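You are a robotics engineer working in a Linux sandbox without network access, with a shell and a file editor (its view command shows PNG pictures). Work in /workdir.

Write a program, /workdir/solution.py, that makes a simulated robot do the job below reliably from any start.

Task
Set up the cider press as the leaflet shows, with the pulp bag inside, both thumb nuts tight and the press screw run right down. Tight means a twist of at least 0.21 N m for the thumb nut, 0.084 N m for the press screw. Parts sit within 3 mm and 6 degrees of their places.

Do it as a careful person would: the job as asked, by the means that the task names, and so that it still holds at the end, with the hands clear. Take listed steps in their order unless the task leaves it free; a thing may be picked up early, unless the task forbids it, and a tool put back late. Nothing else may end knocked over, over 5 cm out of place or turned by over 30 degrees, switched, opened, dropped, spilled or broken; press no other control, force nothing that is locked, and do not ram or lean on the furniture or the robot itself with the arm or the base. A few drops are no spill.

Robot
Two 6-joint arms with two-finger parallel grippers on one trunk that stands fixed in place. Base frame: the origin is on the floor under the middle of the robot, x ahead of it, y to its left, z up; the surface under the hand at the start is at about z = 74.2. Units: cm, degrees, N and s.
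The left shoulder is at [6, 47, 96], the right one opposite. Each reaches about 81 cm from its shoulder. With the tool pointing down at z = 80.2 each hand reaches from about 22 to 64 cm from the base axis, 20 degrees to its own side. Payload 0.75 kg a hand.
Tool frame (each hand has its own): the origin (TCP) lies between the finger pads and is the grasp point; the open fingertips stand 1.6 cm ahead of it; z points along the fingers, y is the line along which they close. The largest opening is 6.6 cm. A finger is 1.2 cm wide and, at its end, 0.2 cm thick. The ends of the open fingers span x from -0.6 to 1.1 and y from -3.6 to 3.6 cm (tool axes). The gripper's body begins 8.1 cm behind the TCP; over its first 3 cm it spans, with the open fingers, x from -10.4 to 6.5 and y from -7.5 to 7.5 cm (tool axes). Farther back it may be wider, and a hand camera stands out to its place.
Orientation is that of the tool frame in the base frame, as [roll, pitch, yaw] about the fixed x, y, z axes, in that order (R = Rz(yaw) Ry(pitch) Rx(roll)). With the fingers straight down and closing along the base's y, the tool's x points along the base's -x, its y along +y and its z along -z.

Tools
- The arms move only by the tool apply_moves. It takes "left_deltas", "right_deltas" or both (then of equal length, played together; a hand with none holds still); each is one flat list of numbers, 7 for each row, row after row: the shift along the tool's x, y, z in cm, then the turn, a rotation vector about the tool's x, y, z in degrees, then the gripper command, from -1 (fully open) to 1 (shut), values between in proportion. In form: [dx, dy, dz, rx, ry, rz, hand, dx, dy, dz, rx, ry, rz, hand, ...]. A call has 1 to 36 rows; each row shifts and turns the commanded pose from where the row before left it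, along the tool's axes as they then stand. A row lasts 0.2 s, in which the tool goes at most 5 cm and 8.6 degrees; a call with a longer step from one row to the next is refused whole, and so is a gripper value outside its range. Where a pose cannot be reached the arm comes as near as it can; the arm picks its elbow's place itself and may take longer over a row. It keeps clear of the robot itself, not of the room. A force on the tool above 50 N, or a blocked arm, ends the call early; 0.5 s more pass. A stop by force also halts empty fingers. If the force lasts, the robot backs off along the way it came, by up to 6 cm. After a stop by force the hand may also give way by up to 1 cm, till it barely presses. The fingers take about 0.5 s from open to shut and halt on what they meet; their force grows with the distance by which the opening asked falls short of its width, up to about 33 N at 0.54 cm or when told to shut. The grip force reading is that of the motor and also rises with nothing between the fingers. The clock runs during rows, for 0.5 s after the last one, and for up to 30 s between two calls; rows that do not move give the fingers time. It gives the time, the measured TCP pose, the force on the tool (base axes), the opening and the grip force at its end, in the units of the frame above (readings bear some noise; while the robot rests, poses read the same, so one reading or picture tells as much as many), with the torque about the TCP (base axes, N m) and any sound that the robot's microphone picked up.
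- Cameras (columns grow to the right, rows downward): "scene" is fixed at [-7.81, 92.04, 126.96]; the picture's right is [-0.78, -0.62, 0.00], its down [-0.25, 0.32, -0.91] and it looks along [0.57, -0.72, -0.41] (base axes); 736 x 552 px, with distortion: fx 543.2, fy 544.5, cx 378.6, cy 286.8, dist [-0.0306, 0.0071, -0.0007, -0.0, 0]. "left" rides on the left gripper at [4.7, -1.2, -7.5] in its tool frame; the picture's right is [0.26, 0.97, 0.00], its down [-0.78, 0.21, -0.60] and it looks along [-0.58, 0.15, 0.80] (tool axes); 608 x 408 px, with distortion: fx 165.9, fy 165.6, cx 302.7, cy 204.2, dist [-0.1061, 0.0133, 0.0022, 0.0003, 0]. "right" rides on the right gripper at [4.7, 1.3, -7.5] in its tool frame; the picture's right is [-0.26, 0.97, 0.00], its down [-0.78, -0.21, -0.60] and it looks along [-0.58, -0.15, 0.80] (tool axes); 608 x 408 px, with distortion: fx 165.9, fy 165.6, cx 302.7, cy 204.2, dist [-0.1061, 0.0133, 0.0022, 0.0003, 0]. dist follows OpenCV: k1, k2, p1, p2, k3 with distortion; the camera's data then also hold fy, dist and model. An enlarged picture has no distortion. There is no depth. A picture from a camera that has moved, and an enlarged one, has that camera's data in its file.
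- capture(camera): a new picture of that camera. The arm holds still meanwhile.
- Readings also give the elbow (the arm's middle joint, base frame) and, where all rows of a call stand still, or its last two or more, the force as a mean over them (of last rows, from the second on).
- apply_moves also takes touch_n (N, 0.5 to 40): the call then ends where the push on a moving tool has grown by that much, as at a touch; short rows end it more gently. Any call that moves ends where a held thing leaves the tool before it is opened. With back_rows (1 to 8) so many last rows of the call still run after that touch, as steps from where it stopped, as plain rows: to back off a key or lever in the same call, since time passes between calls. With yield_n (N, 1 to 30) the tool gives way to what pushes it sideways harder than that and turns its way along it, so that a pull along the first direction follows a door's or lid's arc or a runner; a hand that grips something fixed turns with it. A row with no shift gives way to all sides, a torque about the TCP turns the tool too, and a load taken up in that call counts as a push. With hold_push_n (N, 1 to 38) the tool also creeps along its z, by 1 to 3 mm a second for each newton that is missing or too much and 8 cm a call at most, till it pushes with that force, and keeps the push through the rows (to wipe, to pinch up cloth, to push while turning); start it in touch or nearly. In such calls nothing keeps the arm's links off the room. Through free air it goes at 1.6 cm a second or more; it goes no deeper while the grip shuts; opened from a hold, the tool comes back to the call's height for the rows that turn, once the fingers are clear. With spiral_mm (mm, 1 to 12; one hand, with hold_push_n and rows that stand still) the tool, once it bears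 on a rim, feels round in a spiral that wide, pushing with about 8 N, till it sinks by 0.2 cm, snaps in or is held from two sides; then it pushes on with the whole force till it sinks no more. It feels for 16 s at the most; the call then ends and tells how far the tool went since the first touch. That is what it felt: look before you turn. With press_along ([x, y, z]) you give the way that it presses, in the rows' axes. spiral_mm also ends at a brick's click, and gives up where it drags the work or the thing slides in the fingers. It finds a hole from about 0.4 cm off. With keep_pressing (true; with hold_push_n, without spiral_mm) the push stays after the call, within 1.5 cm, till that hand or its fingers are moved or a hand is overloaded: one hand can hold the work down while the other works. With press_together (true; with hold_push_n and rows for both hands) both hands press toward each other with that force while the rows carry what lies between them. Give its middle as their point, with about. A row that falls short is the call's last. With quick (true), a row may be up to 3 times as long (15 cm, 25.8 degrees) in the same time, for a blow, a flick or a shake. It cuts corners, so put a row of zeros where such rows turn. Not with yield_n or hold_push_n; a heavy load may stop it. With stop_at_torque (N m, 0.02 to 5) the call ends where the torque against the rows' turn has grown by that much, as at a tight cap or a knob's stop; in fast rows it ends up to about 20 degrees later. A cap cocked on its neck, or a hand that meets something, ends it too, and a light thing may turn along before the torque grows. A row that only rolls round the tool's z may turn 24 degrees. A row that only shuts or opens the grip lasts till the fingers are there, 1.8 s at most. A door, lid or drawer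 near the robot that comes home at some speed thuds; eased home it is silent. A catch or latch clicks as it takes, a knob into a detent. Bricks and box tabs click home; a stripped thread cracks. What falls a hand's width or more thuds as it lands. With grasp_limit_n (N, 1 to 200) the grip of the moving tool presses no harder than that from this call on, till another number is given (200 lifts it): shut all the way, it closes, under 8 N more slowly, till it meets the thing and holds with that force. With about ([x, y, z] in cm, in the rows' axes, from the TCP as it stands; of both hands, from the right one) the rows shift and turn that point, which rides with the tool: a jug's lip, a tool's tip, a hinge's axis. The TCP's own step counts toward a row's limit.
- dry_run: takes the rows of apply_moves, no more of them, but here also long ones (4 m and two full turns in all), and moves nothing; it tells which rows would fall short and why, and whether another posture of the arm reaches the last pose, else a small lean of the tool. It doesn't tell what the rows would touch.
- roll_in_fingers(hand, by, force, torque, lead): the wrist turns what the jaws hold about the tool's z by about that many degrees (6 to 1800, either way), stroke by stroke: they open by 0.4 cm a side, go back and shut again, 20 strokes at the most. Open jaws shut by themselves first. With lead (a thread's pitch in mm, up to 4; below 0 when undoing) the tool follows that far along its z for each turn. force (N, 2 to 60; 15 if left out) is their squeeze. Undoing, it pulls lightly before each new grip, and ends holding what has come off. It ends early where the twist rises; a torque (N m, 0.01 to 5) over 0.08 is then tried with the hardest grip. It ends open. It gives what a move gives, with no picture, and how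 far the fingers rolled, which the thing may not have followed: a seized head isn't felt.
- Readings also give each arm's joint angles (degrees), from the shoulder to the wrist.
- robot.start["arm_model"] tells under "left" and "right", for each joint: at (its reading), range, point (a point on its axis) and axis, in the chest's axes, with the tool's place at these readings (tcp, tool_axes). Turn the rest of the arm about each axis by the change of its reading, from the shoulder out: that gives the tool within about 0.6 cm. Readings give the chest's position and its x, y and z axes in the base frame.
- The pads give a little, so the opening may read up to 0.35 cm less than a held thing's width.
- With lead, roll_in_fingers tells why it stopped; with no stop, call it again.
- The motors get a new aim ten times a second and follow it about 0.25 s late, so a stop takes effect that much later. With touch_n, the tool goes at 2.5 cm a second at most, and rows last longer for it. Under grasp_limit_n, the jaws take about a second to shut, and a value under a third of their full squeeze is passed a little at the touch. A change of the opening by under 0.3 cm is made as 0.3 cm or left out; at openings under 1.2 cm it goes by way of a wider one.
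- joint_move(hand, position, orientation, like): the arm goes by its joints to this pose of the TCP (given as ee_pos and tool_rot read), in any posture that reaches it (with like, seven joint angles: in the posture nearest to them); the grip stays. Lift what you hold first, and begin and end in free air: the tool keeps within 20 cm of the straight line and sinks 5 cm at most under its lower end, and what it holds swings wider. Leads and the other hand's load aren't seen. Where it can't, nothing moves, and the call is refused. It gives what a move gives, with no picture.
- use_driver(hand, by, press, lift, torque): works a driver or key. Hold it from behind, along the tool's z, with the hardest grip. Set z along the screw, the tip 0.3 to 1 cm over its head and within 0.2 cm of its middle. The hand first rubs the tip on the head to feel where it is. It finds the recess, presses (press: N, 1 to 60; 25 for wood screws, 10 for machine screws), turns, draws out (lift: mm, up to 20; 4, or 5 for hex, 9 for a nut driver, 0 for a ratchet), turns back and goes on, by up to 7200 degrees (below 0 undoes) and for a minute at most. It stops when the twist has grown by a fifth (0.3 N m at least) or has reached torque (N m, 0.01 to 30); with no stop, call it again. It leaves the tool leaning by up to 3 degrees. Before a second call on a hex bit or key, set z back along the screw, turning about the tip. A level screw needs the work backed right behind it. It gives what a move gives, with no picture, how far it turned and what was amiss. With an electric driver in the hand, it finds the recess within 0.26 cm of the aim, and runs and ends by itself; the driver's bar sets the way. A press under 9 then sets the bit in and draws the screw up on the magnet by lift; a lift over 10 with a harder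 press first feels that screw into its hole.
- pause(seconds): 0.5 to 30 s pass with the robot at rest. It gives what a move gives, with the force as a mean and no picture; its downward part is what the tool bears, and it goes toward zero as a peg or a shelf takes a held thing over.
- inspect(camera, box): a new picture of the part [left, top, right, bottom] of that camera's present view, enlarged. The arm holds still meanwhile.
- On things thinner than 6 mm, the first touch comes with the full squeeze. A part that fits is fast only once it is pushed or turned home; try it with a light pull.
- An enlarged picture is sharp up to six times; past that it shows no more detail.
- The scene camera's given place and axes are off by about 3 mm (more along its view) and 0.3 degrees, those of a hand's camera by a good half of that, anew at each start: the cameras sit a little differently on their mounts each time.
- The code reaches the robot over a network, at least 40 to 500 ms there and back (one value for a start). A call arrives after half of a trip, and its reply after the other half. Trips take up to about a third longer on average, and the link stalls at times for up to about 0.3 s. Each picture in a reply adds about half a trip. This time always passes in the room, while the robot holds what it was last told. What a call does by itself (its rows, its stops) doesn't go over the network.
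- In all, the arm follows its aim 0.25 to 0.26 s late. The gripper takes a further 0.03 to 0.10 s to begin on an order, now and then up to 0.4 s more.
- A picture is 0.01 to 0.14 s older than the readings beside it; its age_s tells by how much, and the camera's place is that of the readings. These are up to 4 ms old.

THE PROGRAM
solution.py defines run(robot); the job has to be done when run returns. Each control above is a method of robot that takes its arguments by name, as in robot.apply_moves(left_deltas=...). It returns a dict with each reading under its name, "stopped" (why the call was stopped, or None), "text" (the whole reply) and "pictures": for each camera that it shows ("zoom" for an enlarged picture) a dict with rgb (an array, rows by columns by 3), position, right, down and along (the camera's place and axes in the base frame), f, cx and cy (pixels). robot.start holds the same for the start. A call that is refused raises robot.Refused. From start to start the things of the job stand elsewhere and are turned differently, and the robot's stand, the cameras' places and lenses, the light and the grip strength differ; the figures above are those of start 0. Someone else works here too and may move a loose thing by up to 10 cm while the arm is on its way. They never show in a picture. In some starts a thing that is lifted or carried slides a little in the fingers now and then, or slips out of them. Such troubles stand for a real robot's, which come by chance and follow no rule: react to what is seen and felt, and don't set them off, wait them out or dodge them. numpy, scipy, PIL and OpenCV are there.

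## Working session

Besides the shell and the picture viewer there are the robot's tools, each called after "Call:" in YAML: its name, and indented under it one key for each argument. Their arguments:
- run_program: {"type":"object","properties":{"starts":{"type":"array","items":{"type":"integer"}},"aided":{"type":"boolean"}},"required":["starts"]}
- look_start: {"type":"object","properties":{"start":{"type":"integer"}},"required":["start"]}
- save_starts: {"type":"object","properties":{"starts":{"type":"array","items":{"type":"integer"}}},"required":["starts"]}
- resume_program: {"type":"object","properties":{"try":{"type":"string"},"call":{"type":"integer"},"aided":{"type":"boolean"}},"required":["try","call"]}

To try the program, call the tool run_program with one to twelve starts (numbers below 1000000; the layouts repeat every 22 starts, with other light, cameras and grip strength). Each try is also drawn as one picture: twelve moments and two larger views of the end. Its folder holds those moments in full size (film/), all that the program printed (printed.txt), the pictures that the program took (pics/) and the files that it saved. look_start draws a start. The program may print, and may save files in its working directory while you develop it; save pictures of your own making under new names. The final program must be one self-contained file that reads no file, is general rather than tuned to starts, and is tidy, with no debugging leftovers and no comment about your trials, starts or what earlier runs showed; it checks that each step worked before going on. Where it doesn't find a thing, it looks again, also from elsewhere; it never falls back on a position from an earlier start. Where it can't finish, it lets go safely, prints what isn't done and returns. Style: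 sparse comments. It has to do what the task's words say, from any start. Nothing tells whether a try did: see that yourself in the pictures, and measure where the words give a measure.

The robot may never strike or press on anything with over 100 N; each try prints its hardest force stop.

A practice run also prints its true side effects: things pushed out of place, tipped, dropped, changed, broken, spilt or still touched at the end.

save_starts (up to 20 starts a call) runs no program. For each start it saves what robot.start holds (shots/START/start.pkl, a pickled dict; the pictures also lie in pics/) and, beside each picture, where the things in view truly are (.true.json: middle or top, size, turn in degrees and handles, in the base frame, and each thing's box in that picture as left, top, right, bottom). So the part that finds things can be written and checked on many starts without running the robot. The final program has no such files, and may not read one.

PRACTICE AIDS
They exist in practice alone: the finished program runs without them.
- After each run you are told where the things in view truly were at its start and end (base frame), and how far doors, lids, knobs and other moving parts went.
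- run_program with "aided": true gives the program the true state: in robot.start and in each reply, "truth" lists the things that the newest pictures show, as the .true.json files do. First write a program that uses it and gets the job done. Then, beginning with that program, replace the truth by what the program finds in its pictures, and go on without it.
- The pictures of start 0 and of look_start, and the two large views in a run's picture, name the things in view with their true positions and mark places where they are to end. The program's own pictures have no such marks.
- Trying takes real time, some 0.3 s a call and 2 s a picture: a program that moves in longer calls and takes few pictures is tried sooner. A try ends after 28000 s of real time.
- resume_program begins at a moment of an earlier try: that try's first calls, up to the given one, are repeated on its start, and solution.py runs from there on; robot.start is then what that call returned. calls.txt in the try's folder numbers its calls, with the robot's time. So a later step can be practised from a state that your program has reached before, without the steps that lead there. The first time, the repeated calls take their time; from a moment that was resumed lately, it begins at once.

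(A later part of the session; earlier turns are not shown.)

Call:
run_program:
  starts: [12,13,14,15,16,17,18,19]

```text
start 12: the program ran to its end; ended at 2523 s after 1521 calls; force stops 0; side effects: none; picture: runs/027_start12/film.png
truly, at the start (base frame, cm): press base middle [47.8, 4.0, 83.0], turned -90.0 degrees; oak stave middle [33.2, -23.4, 80.3], turned -96.0 degrees; oak stave middle [32.6, -28.9, 80.3], turned -96.0 degrees; oak stave middle [32.1, -34.4, 80.3], turned -96.0 degrees; oak stave middle [31.5, -39.9, 80.3], turned -96.0 degrees; oak stave middle [31.0, -45.4, 80.3], turned -96.0 degrees; oak stave middle [41.0, -24.2, 80.3], turned -96.0 degrees; oak stave middle [40.5, -29.7, 80.3], turned -96.0 degrees; oak stave middle [39.9, -35.2, 80.3], turned -96.0 degrees; oak stave middle [39.4, -40.6, 80.3], turned -96.0 degrees; oak stave middle [38.9, -46.1, 80.3], turned -96.0 degrees; top hoop middle [45.9, 50.3, 74.3], turned -69.0 degrees; pulp bag middle [56.6, 30.2, 79.5], turned -19.0 degrees; pressing plate middle [41.1, 26.4, 74.8], turned -100.0 degrees; crossbeam middle [28.9, 34.5, 74.3], turned 98.0 degrees; thumb nut middle [33.0, 6.6, 74.1], turned 16.0 degrees
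truly, at the end (base frame, cm): press base middle [39.1, 11.3, 83.0], turned -122.0 degrees; oak stave middle [34.3, 10.5, 81.9], turned 94.0 degrees; oak stave middle [37.7, 15.9, 81.9], turned 22.0 degrees; oak stave middle [43.9, 14.4, 81.9], turned -50.0 degrees; oak stave middle [44.4, 8.0, 81.9], turned -122.0 degrees; oak stave middle [38.5, 5.6, 81.9], turned -13.0 degrees; oak stave middle [35.6, 7.4, 81.9], turned -50.0 degrees; oak stave middle [35.0, 13.8, 81.9], turned 58.0 degrees; oak stave middle [41.1, 16.1, 81.9], turned -14.0 degrees; oak stave middle [45.1, 11.2, 81.9], turned -86.0 degrees; oak stave middle [41.8, 5.8, 81.9], turned -158.0 degrees; top hoop middle [39.6, 10.9, 87.2], turned -129.0 degrees; pulp bag middle [39.8, 10.7, 82.0], turned -40.0 degrees; pressing plate middle [39.3, 11.1, 87.6], turned -141.0 degrees; crossbeam middle [39.8, 10.8, 90.5], turned 58.0 degrees; thumb nut middle [33.8, 1.2, 91.8], turned 180.0 degrees
the nut is not where it was.
the right hand missed the stave.
the screw does not go in.
the screw is not where it was.
the right hand missed the screw.
the right hand missed the screw.
the right hand missed the screw.
the screw is not where it was.
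The press is set up.

start 13: the program ran to its end; ended at 3273 s after 1680 calls; force stops 0; side effects: none; picture: runs/027_start13/film.png
truly, at the start (base frame, cm): press base middle [50.3, 21.5, 84.7], turned -177.0 degrees; oak stave middle [29.3, 3.1, 81.9], turned -93.0 degrees; oak stave middle [28.9, -2.7, 81.9], turned -93.0 degrees; oak stave middle [28.6, -8.5, 81.9], turned -93.0 degrees; oak stave middle [28.3, -14.3, 81.9], turned -93.0 degrees; oak stave middle [28.0, -20.1, 81.9], turned -93.0 degrees; oak stave middle [37.5, 2.6, 81.9], turned -93.0 degrees; oak stave middle [37.2, -3.2, 81.9], turned -93.0 degrees; oak stave middle [36.9, -9.0, 81.9], turned -93.0 degrees; oak stave middle [36.5, -14.7, 81.9], turned -93.0 degrees; oak stave middle [36.2, -20.5, 81.9], turned -93.0 degrees; top hoop middle [51.9, 66.7, 75.7], turned -51.0 degrees; pulp bag middle [53.5, 42.5, 81.1], turned -119.0 degrees; pressing plate middle [38.2, 42.2, 76.1], turned -53.0 degrees; crossbeam middle [24.3, 45.6, 75.7], turned -102.0 degrees; thumb nut middle [29.3, 25.9, 75.4], turned 46.0 degrees
truly, at the end (base frame, cm): press base middle [43.2, 23.6, 84.7], turned -164.0 degrees; oak stave middle [47.9, 19.3, 83.6], turned -127.0 degrees; oak stave middle [41.6, 17.4, 83.6], turned -20.0 degrees; oak stave middle [37.8, 22.9, 83.6], turned 88.0 degrees; oak stave middle [41.8, 28.3, 83.6], turned 16.0 degrees; oak stave middle [48.2, 26.0, 83.6], turned -57.0 degrees; oak stave middle [49.1, 22.6, 83.6], turned -92.0 degrees; oak stave middle [45.0, 17.3, 83.6], turned 16.0 degrees; oak stave middle [38.7, 19.6, 83.6], turned -56.0 degrees; oak stave middle [39.0, 26.3, 83.6], turned 52.0 degrees; oak stave middle [45.4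, 27.9, 83.6], turned -20.0 degrees; top hoop middle [43.3, 22.8, 89.1], turned -91.0 degrees; pulp bag middle [43.6, 22.9, 83.7], turned -142.0 degrees; pressing plate middle [43.4, 22.8, 89.6], turned -76.0 degrees; crossbeam middle [43.5, 22.8, 92.6], turned -164.0 degrees; thumb nut middle [54.9, 26.1, 94.0], turned -59.0 degrees
the screw does not go in.
the screw does not go in.
the right hand missed the screw.
the right hand missed the screw.
the right hand missed the screw.
the right hand missed the screw.
the right hand missed the screw.
the right hand missed the screw.
the screw slipped from the right hand.
the screw slipped from the right hand.
the screw does not go in.
the screw does not go in.
Not done: the press screw, clearing the hands

start 14: the program ran to its end; ended at 1939 s after 1135 calls; force stops 0; side effects: none; picture: runs/027_start14/film.png
truly, at the start (base frame, cm): press base middle [57.2, -8.7, 83.2], turned -87.0 degrees; oak stave middle [31.0, -29.1, 80.7], turned -70.0 degrees; oak stave middle [32.8, -34.1, 80.7], turned -70.0 degrees; oak stave middle [34.6, -39.0, 80.7], turned -70.0 degrees; oak stave middle [36.5, -43.9, 80.7], turned -70.0 degrees; oak stave middle [38.3, -48.9, 80.7], turned -70.0 degrees; oak stave middle [38.0, -26.5, 80.7], turned -70.0 degrees; oak stave middle [39.8, -31.4, 80.7], turned -70.0 degrees; oak stave middle [41.7, -36.4, 80.7], turned -70.0 degrees; oak stave middle [43.5, -41.3, 80.7], turned -70.0 degrees; oak stave middle [45.4, -46.2, 80.7], turned -70.0 degrees; top hoop middle [49.5, 34.6, 75.0], turned 18.0 degrees; pulp bag middle [53.5, 14.6, 79.9], turned -54.0 degrees; pressing plate middle [37.9, 3.4, 75.4], turned -170.0 degrees; crossbeam middle [32.5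, 29.5, 75.0], turned 122.0 degrees; thumb nut middle [41.1, -12.2, 74.8], turned -72.0 degrees
truly, at the end (base frame, cm): press base middle [44.7, 16.9, 83.2], turned -114.0 degrees; oak stave middle [40.3, 15.5, 82.2], turned 101.0 degrees; oak stave middle [42.8, 21.0, 82.2], turned 29.0 degrees; oak stave middle [48.9, 20.4, 82.2], turned -42.0 degrees; oak stave middle [50.0, 14.4, 82.2], turned -113.0 degrees; oak stave middle [44.8, 11.4, 82.2], turned 174.0 degrees; oak stave middle [41.9, 12.8, 82.2], turned -42.0 degrees; oak stave middle [40.6, 18.7, 82.2], turned 65.0 degrees; oak stave middle [45.9, 21.7, 82.2], turned -6.0 degrees; oak stave middle [50.3, 17.5, 82.2], turned -78.0 degrees; oak stave middle [47.9, 12.0, 82.2], turned -150.0 degrees; top hoop middle [45.3, 16.6, 87.2], turned -33.0 degrees; pulp bag middle [45.5, 16.6, 82.3], turned -69.0 degrees; pressing plate middle [45.4, 16.5, 87.7], turned -141.0 degrees; crossbeam middle [45.4, 16.6, 90.4], turned 66.0 degrees; thumb nut middle [49.8, 26.4, 91.7], turned 104.0 degrees
The press is set up.

start 15: the program ran to its end; ended at 2143 s after 1086 calls; force stops 0; side effects: none; picture: runs/027_start15/film.png
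truly, at the start (base frame, cm): press base middle [45.5, 11.9, 84.2], turned -93.0 degrees; oak stave middle [28.1, -5.3, 81.6], turned -95.0 degrees; oak stave middle [27.6, -10.6, 81.6], turned -95.0 degrees; oak stave middle [27.1, -15.9, 81.6], turned -95.0 degrees; oak stave middle [26.6, -21.2, 81.6], turned -95.0 degrees; oak stave middle [26.1, -26.5, 81.6], turned -95.0 degrees; oak stave middle [35.7, -6.0, 81.6], turned -95.0 degrees; oak stave middle [35.2, -11.3, 81.6], turned -95.0 degrees; oak stave middle [34.7, -16.6, 81.6], turned -95.0 degrees; oak stave middle [34.2, -21.9, 81.6], turned -95.0 degrees; oak stave middle [33.7, -27.2, 81.6], turned -95.0 degrees; top hoop middle [53.2, 47.4, 75.9], turned 25.0 degrees; pulp bag middle [49.8, 31.8, 80.8], turned -77.0 degrees; pressing plate middle [35.5, 45.4, 76.3], turned 64.0 degrees; crossbeam middle [24.3, 37.5, 75.9], turned -85.0 degrees; thumb nut middle [24.3, 13.6, 75.6], turned -75.0 degrees
truly, at the end (base frame, cm): press base middle [33.5, 13.0, 84.2], turned -92.0 degrees; oak stave middle [29.9, 10.0, 83.1], turned -56.0 degrees; oak stave middle [30.1, 16.2, 83.1], turned 52.0 degrees; oak stave middle [36.0, 17.9, 83.1], turned -20.0 degrees; oak stave middle [39.5, 12.8, 83.1], turned -92.0 degrees; oak stave middle [35.7, 7.9, 83.1], turned -163.0 degrees; oak stave middle [32.5, 8.0, 83.1], turned -20.0 degrees; oak stave middle [29.0, 13.1, 83.1], turned 88.0 degrees; oak stave middle [32.8, 18.0, 83.1], turned 16.0 degrees; oak stave middle [38.4, 15.9, 83.2], turned -56.0 degrees; oak stave middle [38.4, 9.7, 83.1], turned -128.0 degrees; top hoop middle [34.2, 12.9, 88.3], turned -26.0 degrees; pulp bag middle [34.0, 12.9, 83.3], turned -109.0 degrees; pressing plate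 middle [34.1, 12.9, 88.7], turned 13.0 degrees; crossbeam middle [34.3, 12.9, 91.5], turned -92.0 degrees; thumb nut middle [34.6, 23.9, 92.8], turned -62.0 degrees
the bag is not to be found.
the nut is not where it was.
The press is set up.

start 16: the program ran to its end; ended at 1646 s after 1012 calls; force stops 0; side effects: none; picture: runs/027_start16/film.png
truly, at the start (base frame, cm): press base middle [59.8, 15.1, 83.3], turned 168.0 degrees; oak stave middle [29.9, 2.5, 80.6], turned -83.0 degrees; oak stave middle [30.6, -3.2, 80.6], turned -83.0 degrees; oak stave middle [31.2, -8.9, 80.6], turned -83.0 degrees; oak stave middle [31.9, -14.5, 80.6], turned -83.0 degrees; oak stave middle [32.6, -20.2, 80.6], turned -83.0 degrees; oak stave middle [38.0, 3.4, 80.6], turned -83.0 degrees; oak stave middle [38.7, -2.3, 80.6], turned -83.0 degrees; oak stave middle [39.3, -7.9, 80.6], turned -83.0 degrees; oak stave middle [40.0, -13.6, 80.6], turned -83.0 degrees; oak stave middle [40.7, -19.2, 80.6], turned -83.0 degrees; top hoop middle [48.4, 66.7, 74.4], turned -74.0 degrees; pulp bag middle [54.2, 45.8, 79.7], turned -111.0 degrees; pressing plate middle [41.7, 46.2, 74.9], turned 180.0 degrees; crossbeam middle [29.3, 49.1, 74.4], turned -99.0 degrees; thumb nut middle [25.6, 20.3, 74.2], turned -160.0 degrees
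truly, at the end (base frame, cm): press base middle [44.6, 23.1, 83.3], turned -154.0 degrees; oak stave middle [40.1, 25.0, 82.2], turned 62.0 degrees; oak stave middle [46.0, 27.9, 82.2], turned -10.0 degrees; oak stave middle [50.6, 23.2, 82.2], turned -82.0 degrees; oak stave middle [47.5, 17.4, 82.2], turned -155.0 degrees; oak stave middle [41.0, 18.5, 82.2], turned -45.0 degrees; oak stave middle [39.4, 21.6, 82.2], turned -82.0 degrees; oak stave middle [42.5, 27.4, 82.2], turned 26.0 degrees; oak stave middle [49.0, 26.2, 82.2], turned -46.0 degrees; oak stave middle [50.0, 19.8, 82.2], turned -118.0 degrees; oak stave middle [44.0, 17.0, 82.2], turned 171.0 degrees; top hoop middle [45.0, 22.5, 87.7], turned -131.0 degrees; pulp bag middle [45.2, 22.3, 82.4], turned -146.0 degrees; pressing plate middle [45.0, 22.4, 88.1], turned 146.0 degrees; crossbeam middle [45.0, 22.3, 91.1], turned 26.0 degrees; thumb nut middle [55.5, 27.5, 92.5], turned -174.0 degrees
The press is set up.

start 17: the program ran to its end; ended at 1524 s after 922 calls; force stops 0; side effects: none; picture: runs/027_start17/film.png
truly, at the start (base frame, cm): press base middle [65.0, 10.1, 83.5], turned 79.0 degrees; oak stave middle [34.0, -3.0, 80.9], turned -103.0 degrees; oak stave middle [32.7, -8.3, 80.9], turned -103.0 degrees; oak stave middle [31.5, -13.5, 80.9], turned -103.0 degrees; oak stave middle [30.3, -18.8, 80.9], turned -103.0 degrees; oak stave middle [29.0, -24.1, 80.9], turned -103.0 degrees; oak stave middle [41.5, -4.8, 80.9], turned -103.0 degrees; oak stave middle [40.3, -10.0, 80.9], turned -103.0 degrees; oak stave middle [39.0, -15.3, 80.9], turned -103.0 degrees; oak stave middle [37.8, -20.6, 80.9], turned -103.0 degrees; oak stave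 middle [36.6, -25.9, 80.9], turned -103.0 degrees; top hoop middle [57.7, 58.5, 75.0], turned 24.0 degrees; pulp bag middle [66.7, 35.6, 80.1], turned 9.0 degrees; pressing plate middle [51.9, 33.5, 75.5], turned -5.0 degrees; crossbeam middle [39.5, 50.3, 75.0], turned 90.0 degrees; thumb nut middle [39.0, 20.1, 74.8], turned 89.0 degrees
truly, at the end (base frame, cm): press base middle [45.1, 16.3, 83.5], turned 42.0 degrees; oak stave middle [39.3, 17.9, 82.4], turned 78.0 degrees; oak stave middle [44.0, 22.1, 82.4], turned 5.0 degrees; oak stave middle [49.4, 19.0, 82.4], turned -66.0 degrees; oak stave middle [48.1, 12.9, 82.4], turned -138.0 degrees; oak stave middle [41.9, 12.2, 82.4], turned 150.0 degrees; oak stave middle [39.7, 14.7, 82.4], turned -66.0 degrees; oak stave middle [40.9, 20.8, 82.4], turned 42.0 degrees; oak stave middle [47.2, 21.5, 82.4], turned -31.0 degrees; oak stave middle [49.8, 15.8, 82.4], turned -100.0 degrees; oak stave middle [45.2, 11.5, 82.4], turned -174.0 degrees; top hoop middle [44.4, 16.8, 87.6], turned -37.0 degrees; pulp bag middle [44.4, 16.9, 82.6], turned -8.0 degrees; pressing plate middle [44.5, 16.9, 88.0], turned -3.0 degrees; crossbeam middle [44.5, 16.8, 90.9], turned 42.0 degrees; thumb nut middle [52.8, 24.4, 92.2], turned -174.0 degrees
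The press is set up.

start 18: the program ran to its end; ended at 2532 s after 1330 calls; force stops 0; side effects: cp nut2 on the floor; picture: runs/027_start18/film.png
truly, at the start (base frame, cm): press base middle [57.8, -0.2, 84.7], turned -95.0 degrees; oak stave middle [41.3, -17.3, 82.0], turned -112.0 degrees; oak stave middle [39.2, -22.5, 82.0], turned -112.0 degrees; oak stave middle [37.1, -27.7, 82.0], turned -112.0 degrees; oak stave middle [34.9, -32.9, 82.0], turned -112.0 degrees; oak stave middle [32.8, -38.1, 82.0], turned -112.0 degrees; oak stave middle [48.8, -20.3, 82.0], turned -112.0 degrees; oak stave middle [46.6, -25.5, 82.0], turned -112.0 degrees; oak stave middle [44.5, -30.7, 82.0], turned -112.0 degrees; oak stave middle [42.4, -35.9, 82.0], turned -112.0 degrees; oak stave middle [40.2, -41.1, 82.0], turned -112.0 degrees; top hoop middle [63.1, 43.0, 75.9], turned 99.0 degrees; pulp bag middle [69.3, 25.0, 81.1], turned 63.0 degrees; pressing plate middle [51.5, 25.7, 76.4], turned -95.0 degrees; crossbeam middle [39.0, 28.3, 75.9], turned -100.0 degrees; thumb nut middle [41.3, 6.9, 75.7], turned -53.0 degrees
truly, at the end (base frame, cm): 
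the nut is not where it was.
the nut is not where it was.
the nut is not where it was.
the nut is not to be found.
the nut is not to be found.
the nut is not to be found.
the nut is not to be found.
the nut is not to be found.
the nut is not to be found.
the nut is not to be found.
the nut is not to be found.
the nut is not to be found.
the nut is not to be found.
the nut is not to be found.
Not done: thumb nut 2, the press screw, clearing the hands

start 19: the program ran to its end; ended at 1796 s after 1084 calls; force stops 0; side effects: none; picture: runs/027_start19/film.png
truly, at the start (base frame, cm): press base middle [45.6, 6.5, 83.3], turned -90.0 degrees; oak stave middle [35.3, -18.5, 80.7], turned -91.0 degrees; oak stave middle [35.2, -23.8, 80.7], turned -91.0 degrees; oak stave middle [35.0, -29.1, 80.7], turned -91.0 degrees; oak stave middle [34.9, -34.5, 80.7], turned -91.0 degrees; oak stave middle [34.8, -39.8, 80.7], turned -91.0 degrees; oak stave middle [42.9, -18.7, 80.7], turned -91.0 degrees; oak stave middle [42.8, -24.0, 80.7], turned -91.0 degrees; oak stave middle [42.7, -29.3, 80.7], turned -91.0 degrees; oak stave middle [42.5, -34.7, 80.7], turned -91.0 degrees; oak stave middle [42.4, -40.0, 80.7], turned -91.0 degrees; top hoop middle [46.0, 52.5, 75.0], turned -17.0 degrees; pulp bag middle [58.9, 27.3, 79.9], turned -49.0 degrees; pressing plate middle [44.4, 34.0, 75.4], turned -147.0 degrees; crossbeam middle [27.9, 52.2, 75.0], turned -88.0 degrees; thumb nut middle [30.6, 24.3, 74.7], turned 150.0 degrees
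truly, at the end (base frame, cm): press base middle [35.7, 14.0, 83.3], turned -90.0 degrees; oak stave middle [32.3, 10.9, 82.2], turned -54.0 degrees; oak stave middle [32.2, 17.0, 82.2], turned 54.0 degrees; oak stave middle [38.1, 18.9, 82.2], turned -18.0 degrees; oak stave middle [41.7, 13.9, 82.2], turned -90.0 degrees; oak stave middle [38.1, 9.0, 82.2], turned -162.0 degrees; oak stave middle [34.9, 8.9, 82.2], turned 162.0 degrees; oak stave middle [31.3, 13.9, 82.2], turned 90.0 degrees; oak stave middle [34.8, 19.0, 82.2], turned 18.0 degrees; oak stave middle [40.7, 17.0, 82.2], turned -54.0 degrees; oak stave middle [40.7, 10.9, 82.2], turned -126.0 degrees; top hoop middle [36.5, 14.0, 87.3], turned -89.0 degrees; pulp bag middle [36.5, 13.9, 82.4], turned -76.0 degrees; pressing plate middle [36.5, 14.0, 87.8], turned -177.0 degrees; crossbeam middle [36.6, 13.9, 90.6], turned -90.0 degrees; thumb nut middle [36.5, 24.9, 91.9], turned -77.0 degrees
The press is set up.
```

View /workdir/runs/027_start13/film.png

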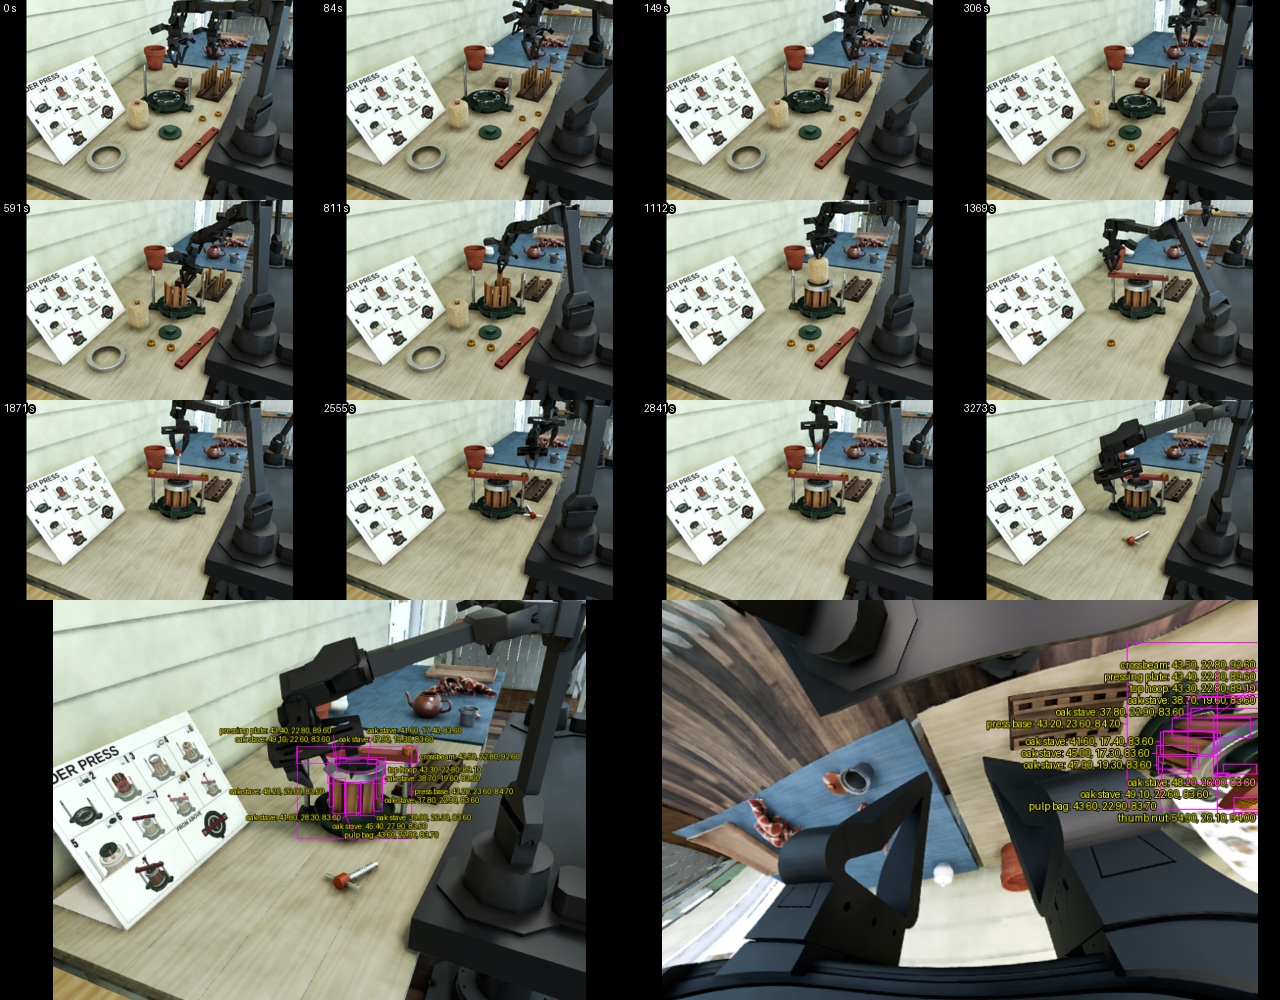

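```bash
cd /workdir && ls runs/027_start13 && ls runs/027_start13/pics | wc -l && ls runs/027_start13/pics | tail -5 && tail -3 runs/027_start13/calls.txt && wc -l src/*.py && cat dev/m_b.py && du -sh runs
```

```text
calls.txt
film
film.png
pics
printed.txt
solution.py
726
989_zoom.png
992_zoom.json
992_zoom.png
997_zoom.json
997_zoom.png
1678 3267.3 s inspect
1679 3272.8 s apply_moves
1680 3273.1 s inspect
   109 src/a_geom.py
   115 src/b_solid.py
   164 src/c_view.py
   133 src/d_parts.py
   205 src/e_belief.py
   281 src/f_arm.py
   192 src/g_find.py
   331 src/h_bench.py
   596 src/i_hands.py
   286 src/j_job.py
  2412 total
N=int(os.getcwd().split('start')[-1].split('_')[0]) if 'start' in os.getcwd() else -1
TRIES=6
12G	runs
```

```bash
cd /workdir && cat src/j_job.py
```

```text
# ---------------------------------------------------------------- the job

BASKET_TOP = POCKET_FLOOR + STAVE_LENGTH + 0.23
BAG_LEVEL, PLATE_LEVEL = 2.6, 12.55
# For a seated part: the share of its edges that shows, and how far it may seem aside, proud and askew.
SEATS = {"stave": (0.7, 0.4, 0.4, 4), "hoop": (0.75, 0.17, 0.25, 2.2), "bag": (0.4, 0.8, 0.9, 6),
         "plate": (0.6, 0.17, 0.35, 4.5), "beam": (0.8, 0.3, 0.3, 2)}
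NUT_TORQUE, SCREW_TORQUE = 0.21, 0.084


class Job(Hands):
    def __init__(self, robot):
        super().__init__(robot)
        self.failures, self.friction = dict.fromkeys(self.staves, 0), 0.03

    def lack(self, T):
        """Centimetres by which the left arm falls short of the work on a base at T."""
        points = [*circle(5.33, 10, RING_TOP + STAVE_LENGTH + 1), (-POST, 0, STUD_TOP + 3), (POST, 0, STUD_TOP + 3),
                  (0, 0, POST_TOP + 2.8 + SCREW_LENGTH)]
        return -min(map(self.left.stretch, at(T, np.array(points) * self.scale)))

    def make_room(self):
        """Moves the nuts out of the middle of the table and draws the base there."""
        for nut in sorted(self.nuts, key=lambda nut: -nut.point()[1]) * 2:
            move = nut.point()[1] < 32 and (self.spot_for(nut, self.left, GRIPS["nut"], distances(right_of(34)))
                                            or self.spot_for(nut, self.left, HANDLES["nut"][:3]))
            if move:
                self.shift_part(*move)
        self.tow(self.lack)
        apart = distances(self.base.body()) - 5
        for nut in self.nuts:
            move = apart[cells(nut.point())] < 3 and self.spot_for(nut, self.left, GRIPS["nut"], apart)
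            if move:
                self.shift_part(*move)

    def tap(self, point):
        """Presses on a point with the shut fingers."""
        left = self.left
        left.fingers(0)
        poses = [frame(left.aimed(point, tilt, 0, roll), point) @ shift(-0.2, 0, -1.65) for tilt in (0, 15) for roll in about(90, 30)]
        T = max(poses, key=lambda T: self.merit(left, moved(T, 2 * UP)))
        self.travel(left, moved(T, 2.5 * UP))
        self.close_in(left, moved(T, 0.8 * UP), tolerance=0.15)
        left.glide(moved(T, -2 * UP), 0.5, free=False, touch_n=12)
        log("tap", (left.pose() - T)[2, 3], left.force)
        left.glide(left.within(moved(T, 4 * UP)), 1.5)
        left.fingers(4)

    def centre(self, part, seat, beyond):
        """Draws a part to the middle of its seat, and this far on, by shutting the fingers where they would hold it there."""
        left, way = self.left, unit(flat(self.place(seat)[:3, 3] - part.point()))
        opening = min(GRIPS[part.name][0].width * self.scale + 3, 6.6)
        holds = [frame(rz(heading(way) + a), beyond * way) @ grip.pose(self.scale) for grip in GRIPS[part.name] for a in (-90, 90)]
        G = max((G for G in holds if G[:3, 3] @ way < 1),
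                key=lambda G: self.merit(left, moved(G, self.place(seat)[:3, 3]), [part, *self.staves], opening) - 3 * G[2, 2])
        left.grip = 1 - opening / 3.3
        self.travel(left, moved(G, self.place(seat)[:3, 3] + 4 * UP))
        self.sight(left, part, JOGGED)
        self.close_in(left, moved(G, self.place(seat)[:3, 3] + 2.2 * UP), tolerance=0.2)
        self.close_in(left, moved(G, self.place(seat)[:3, 3]), (0, 0, 1), 0.06)
        left.fingers(0, 10)
        left.fingers(opening)
        left.glide(left.within(moved(left.pose(), 4 * UP)), 1.5)

    def misfit(self, part, seat):
        """How far the part is beside its seat and above it, and by how many degrees it is askew."""
        T = inv(self.base.pose()) @ part.pose()
        likes = part.likes(2 * (not part.period or part is self.screw))
        d = min((gap(self.base.sized(seat), T @ like) for like in likes), key=lambda d: norm(d[3:]))
        return np.array([norm(d[:2]), abs(d[2]), norm(d[3:])])

    def at_seat(self, part, seat):
        return part.known and part.parent not in self.belief.arms and (self.misfit(part, seat) < (1, 1.3, 11)).all()

    def measure(self, part, seat):
        """Finds how a part lies that was left at its seat; the hoop may ride on the staves."""
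        left, base, left_at, loose = self.left, self.base, part.pose(), part in (self.hoop, self.plate)
        rides = ((0.3, 0.4, 4), (0.8, 0.7, 8), (1.7, 0.4, 20)) * (part is self.hoop)
        guesses = [0] + [np.r_[aside * bearing(a) + rise * UP, tilt * bearing(a + 90)]
                         for aside, rise, tilt in rides for a in range(0, 360, 45)]
        for from_afar in (False, True)[loose:]:
            part.put(base, base.sized(seat), ASKEW if loose else 1.5 * SEATED)
            if from_afar:
                self.travel(left, self.viewpoint(left, part))
            view = left.picture(base.body(), 5) if loose else left.picture(part.body(), 30)
            share = self.belief.best_fit(left, view, [part, base], part.slot, guesses)[part]
            likeness = Sight(left, view).likeness(left, [part])
            log("check_seat", part.name, int(from_afar), share, likeness, self.misfit(part, seat))
            if share > SEATS[part.name][0] and likeness > 0.05:
                return
        part.known = False
        self.find_again(part, [left_at])

    def settle(self, part, seat, tops):
        """Checks the part in its seat, presses it home on the highest of its tops and centres it."""
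        limits = np.array(SEATS[part.name][1:])
        for attempt in range(7):
            self.measure(part, seat)
            _, proud, askew = misfit = self.misfit(part, seat)
            if (misfit < limits * (1 + 0.25 * max(attempt - 2, 0))).all():
                if part.parent is not self.base:
                    part.put(self.base, self.base.sized(seat), SEATED)
                return
            if not self.at_seat(part, seat):
                break
            if part in (self.hoop, self.plate) and (proud < limits[1] and askew < limits[2] or askew > 6 and attempt % 2):
                self.centre(part, seat, 0.4 if askew > 6 else 0.2 * (part is self.hoop))
            else:
                self.tap(max((part.point(*top) for top in tops), key=lambda p: p[2]))
        raise Trouble(f"the {part.name} is not in its seat")

    def mount(self, part, seat, mouth, tops, marks=(), push=0.4, fall=0.0):
        """Takes the part to its seat on the base, which it enters at the height of the mouth; it may slide the last way alone."""
        if not self.at_seat(part, seat):
            goal, depth = seat @ shift(z=fall), (mouth - seat[2, 3] - fall) * self.scale
            self.fetch(part, self.place(goal), depth + 1.5)
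            self.bound = {part: [seat]}
            self.lower(self.left, part, lambda: self.place(goal), depth, [self.base, *marks], push)
            self.let_go(self.left, part, self.base, 4 * SEATED)
        self.settle(part, seat, tops)

    def fit_stave(self, pocket):
        """Takes a stray stave before those in the rack, and those from the right; one that has proved hard comes last."""
        stave = min(self.failures, key=lambda s: (s not in self.left.load() + self.right.load(), self.failures[s] // 2,
                                                  s.parent is self.rack, round(s.start[0, 3] / 2) * self.rack.pose()[1, 0]))
        try:
            self.mount(stave, pocket @ shift(z=POCKET_FLOOR), RING_TOP, [(0, 0, 0), (0, 0, STAVE_LENGTH)])
        except Trouble as trouble:
            self.failures[stave] += not isinstance(trouble, Dropped) and stave.parent is not self.base
            raise
        del self.failures[stave]

    def tighten(self, torque):
        """Turns on by degrees with the hardest grip; tells whether the part bears the torque, with some to spare."""
        left, wanted, felt = self.left, 1.3 * torque + 0.04 + self.friction, [0]
        left.fingers(0)
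        while min(felt[-2:]) < wanted and len(felt) < (30 if max(felt) > torque else 10) and left.command[5] < 171:
            left.roll(left.command[5] + np.clip((wanted - left.torque) / 0.06, 0.6, 2))
            log("probe", left.command[5] - left.q[5], left.q[5], left.torque)
            felt.append(left.torque)
        left.roll(left.q[5] + left.play[5])
        return min(felt[-2:]) >= wanted or np.median(felt[-9:]) > 1.15 * torque + 0.02 + self.friction

    def take_again(self, part, lowest):
        """Grips a part on its thread anew, with the wrist turned back."""
        left, grip = self.left, GRIPS[part.name][0]
        G, left.grip = grip.pose(self.scale), 1 - grip.opening(self.scale) / 3.3
        part.relabel(self.best_turn(left, part, part.pose(), G, grip.opening(self.scale), roll=-150)[1])
        if norm((part.pose() @ G - left.pose())[:3, 3]) > 4:
            self.travel(left, moved(part.pose() @ G, 2.5 * UP))
        else:
            left.roll(left.joints_for(part.pose() @ G)[5])
            self.friction += 0.3 * (abs(left.torque) - self.friction)
        self.sight(left, part, JOGGED, [self.beam])
        log("height", part.local()[:3, 3] / self.scale, self.friction)
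        self.close_in(left, moved(part.pose() @ G, max(lowest * self.scale - part.local()[2, 3], 0) * UP), tolerance=0.1)
        self.shut_on(left, part, grip.width)
        left.glide(moved(left.pose(), -0.15 * UP), 1.0, free=False)

    def leave_on_thread(self, part, x, T):
        left, T = self.left, inv(self.base.pose()) @ T
        sigma = [0.04, 0.04, 0.2, 0.5, 0.5, 8 * (part.period > 0)]
        part.put(self.base, frame(rz(heading(T[:3, 0])), [x * self.scale, 0, T[2, 3]]), sigma)
        left.fingers(GRIPS[part.name][0].opening(self.scale))
        left.glide(left.within(moved(left.pose(), 2.4 * UP)), 1.5)

    def straighten(self, part):
        """Brings the hand in line with a part that has slid in it, under a light squeeze."""
        left = self.left
        T = min((part.pose() @ like @ GRIPS[part.name][0].pose(self.scale) for like in part.likes()), key=left.off)
        part.put(self.base, inv(self.base.pose()) @ part.pose(), SEATED)
        left.fingers(0, 6)
        left.glide(T, 1.0, free=False)

    def run_down(self, part, x, mouth, lowest, length, rim, torque):
        """Enters the part's tip, this far below it, in its thread, and turns it down until it bears the torque.

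        A part that binds while it is still high is cocked, and is backed off."""
        left, base, seat = self.left, self.base, shift(x, 0, mouth - 0.6 + length)
        if not (part.known and part.parent not in self.belief.arms and (self.misfit(part, seat) < (0.7, 3, 8)).all()):
            self.fetch(part, self.place(seat))
            self.bound = {part: [seat]}
            self.park(self.right)
            self.lower(left, part, lambda: self.place(seat), 0.6, [base, self.beam], 0.3, -length * self.scale * UP, -150, rim)
            if angle(left.pose()[:3, 2], -UP) > 3:
                log("regrip", angle(left.pose()[:3, 2], -UP))
                if part is self.screw:
                    self.straighten(part)
                else:
                    self.leave_on_thread(part, x, part.pose())
        part.put(base, inv(base.pose()) @ part.pose(), SEATED)
        binds = 0
        for count in range(30):
            if left.grip < 1:
                self.take_again(part, lowest)
            hold, high = inv(left.pose()) @ part.pose(), part.local()[2, 3] / self.scale > (lowest + seat[2, 3]) / 2 + 0.15
            stopped = left.roll(155, 12, stop_at_torque=0.12, grasp_limit_n=16) or left.torque > 0.12
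            log("stroke", part.name, count, stopped, high, left.q[5], left.torque, left.opening, left.force, left.pose()[:3, 3])
            if stopped and high and binds < 3:
                stopped, binds = False, binds + 1
                left.roll(-165, 12)
            tight = stopped and self.tighten(torque)
            self.leave_on_thread(part, x, left.pose() @ hold)
            if tight:
                self.sight(left, part, JOGGED, [self.beam])
                log("tight at", part.local()[2, 3] / self.scale - lowest)
                return
        raise Trouble(f"the {part.name} does not come tight")

    def steps(self):
        yield "finding the base", self.calibrate
        yield "finding the kit", self.find_kit
        yield "drawing the base within reach", self.make_room
        for k, pocket in enumerate(POCKETS):
            yield f"stave {k + 1}", self.fit_stave, pocket
        yield ("the hoop", self.mount, self.hoop, shift(z=BASKET_TOP - HOOP_HEIGHT), BASKET_TOP - 0.23,
               circle(5.6, 12, HOOP_HEIGHT), (), 0.1, 1.05)
        yield "the pulp bag", self.mount, self.bag, shift(z=BAG_LEVEL), BASKET_TOP, [(0, 0, 11.87)], [self.hoop], 0.15
        yield "the plate", self.mount, self.plate, shift(z=PLATE_LEVEL), BASKET_TOP, circle(1.5, 6, PLATE_HEIGHT), [self.hoop], 0
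        yield "the beam", self.mount, self.beam, shift(z=POST_TOP), STUD_TOP, circle(8, 2, BEAM_HEIGHT)
        for k, x in enumerate((POST, -POST)):
            yield f"thumb nut {k + 1}", self.run_down, self.nuts[k], x, STUD_TOP, POST_TOP + BEAM_HEIGHT, 0, 0.9, NUT_TORQUE
        yield ("the press screw", self.run_down, self.screw, 0, POST_TOP + 1.84, PLATE_LEVEL + PLATE_HEIGHT + SCREW_LENGTH,
               SCREW_LENGTH, 1.15, SCREW_TORQUE)
        yield "clearing the hands", self.free_hands

    def free_hands(self):
        """Lets go of what stands firm, draws both hands back and sets down what they carry."""
        arms = sorted(self.belief.arms, key=lambda arm: len(arm.load()))
        for arm in arms:
            if arm.grip == 1 and not arm.load():
                arm.fingers(arm.opening + 1.3)
        for arm in arms:
            try:
                if self.bag not in arm.load():
                    self.park(arm)
            except Trouble:
                arm.glide(arm.within(moved(arm.pose() @ shift(z=-3), 6 * UP)), 1.5)
                self.park(arm)
        if self.back < np.inf and not self.base.known:
            self.find_again(self.base)
        for arm in arms:
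            for part in arm.load():
                G = inv(part.local())
                grip = Grip(G[:3, 3] / self.scale, arm.held, lie=turn([0, 180, 0]) @ G[:3, :3].T)
                move = self.better_spot(part, {arm: [grip]})
                if move:
                    self.shift_part(*move)

    def recover(self):
        self.free_hands()
        if self.back < np.inf:
            self.travel(self.left, self.viewpoint(self.left, self.base))
            self.sight(self.left, self.base)
            for part in (self.rack, self.hoop, self.bag, self.plate, self.beam, *self.nuts, self.screw):
                if not part.known:
                    self.find_again(part)
            if self.aboard(self.base):
                self.tow(lambda T: self.lack(T) - 1)

    def persist(self, step, *arguments, tries=12):
        """Does a step, and after a mishap puts things right and begins it again; tells whether it is done."""
        for attempt in range(tries):
            try:
                if attempt:
                    self.recover()
                step(*arguments)
                return True
            except Exception as mishap:
                log("MISHAP", mishap)
                print(f"{mishap}.")
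        return False


def run(robot):
    job = Job(robot)
    steps = list(job.steps())
    while steps and job.persist(*steps[0][1:]):
        steps.pop(0)
    if steps:
        job.persist(job.free_hands, tries=1)
        print("Not done:", ", ".join(step[0] for step in steps))
    else:
        print("The press is set up.")
```

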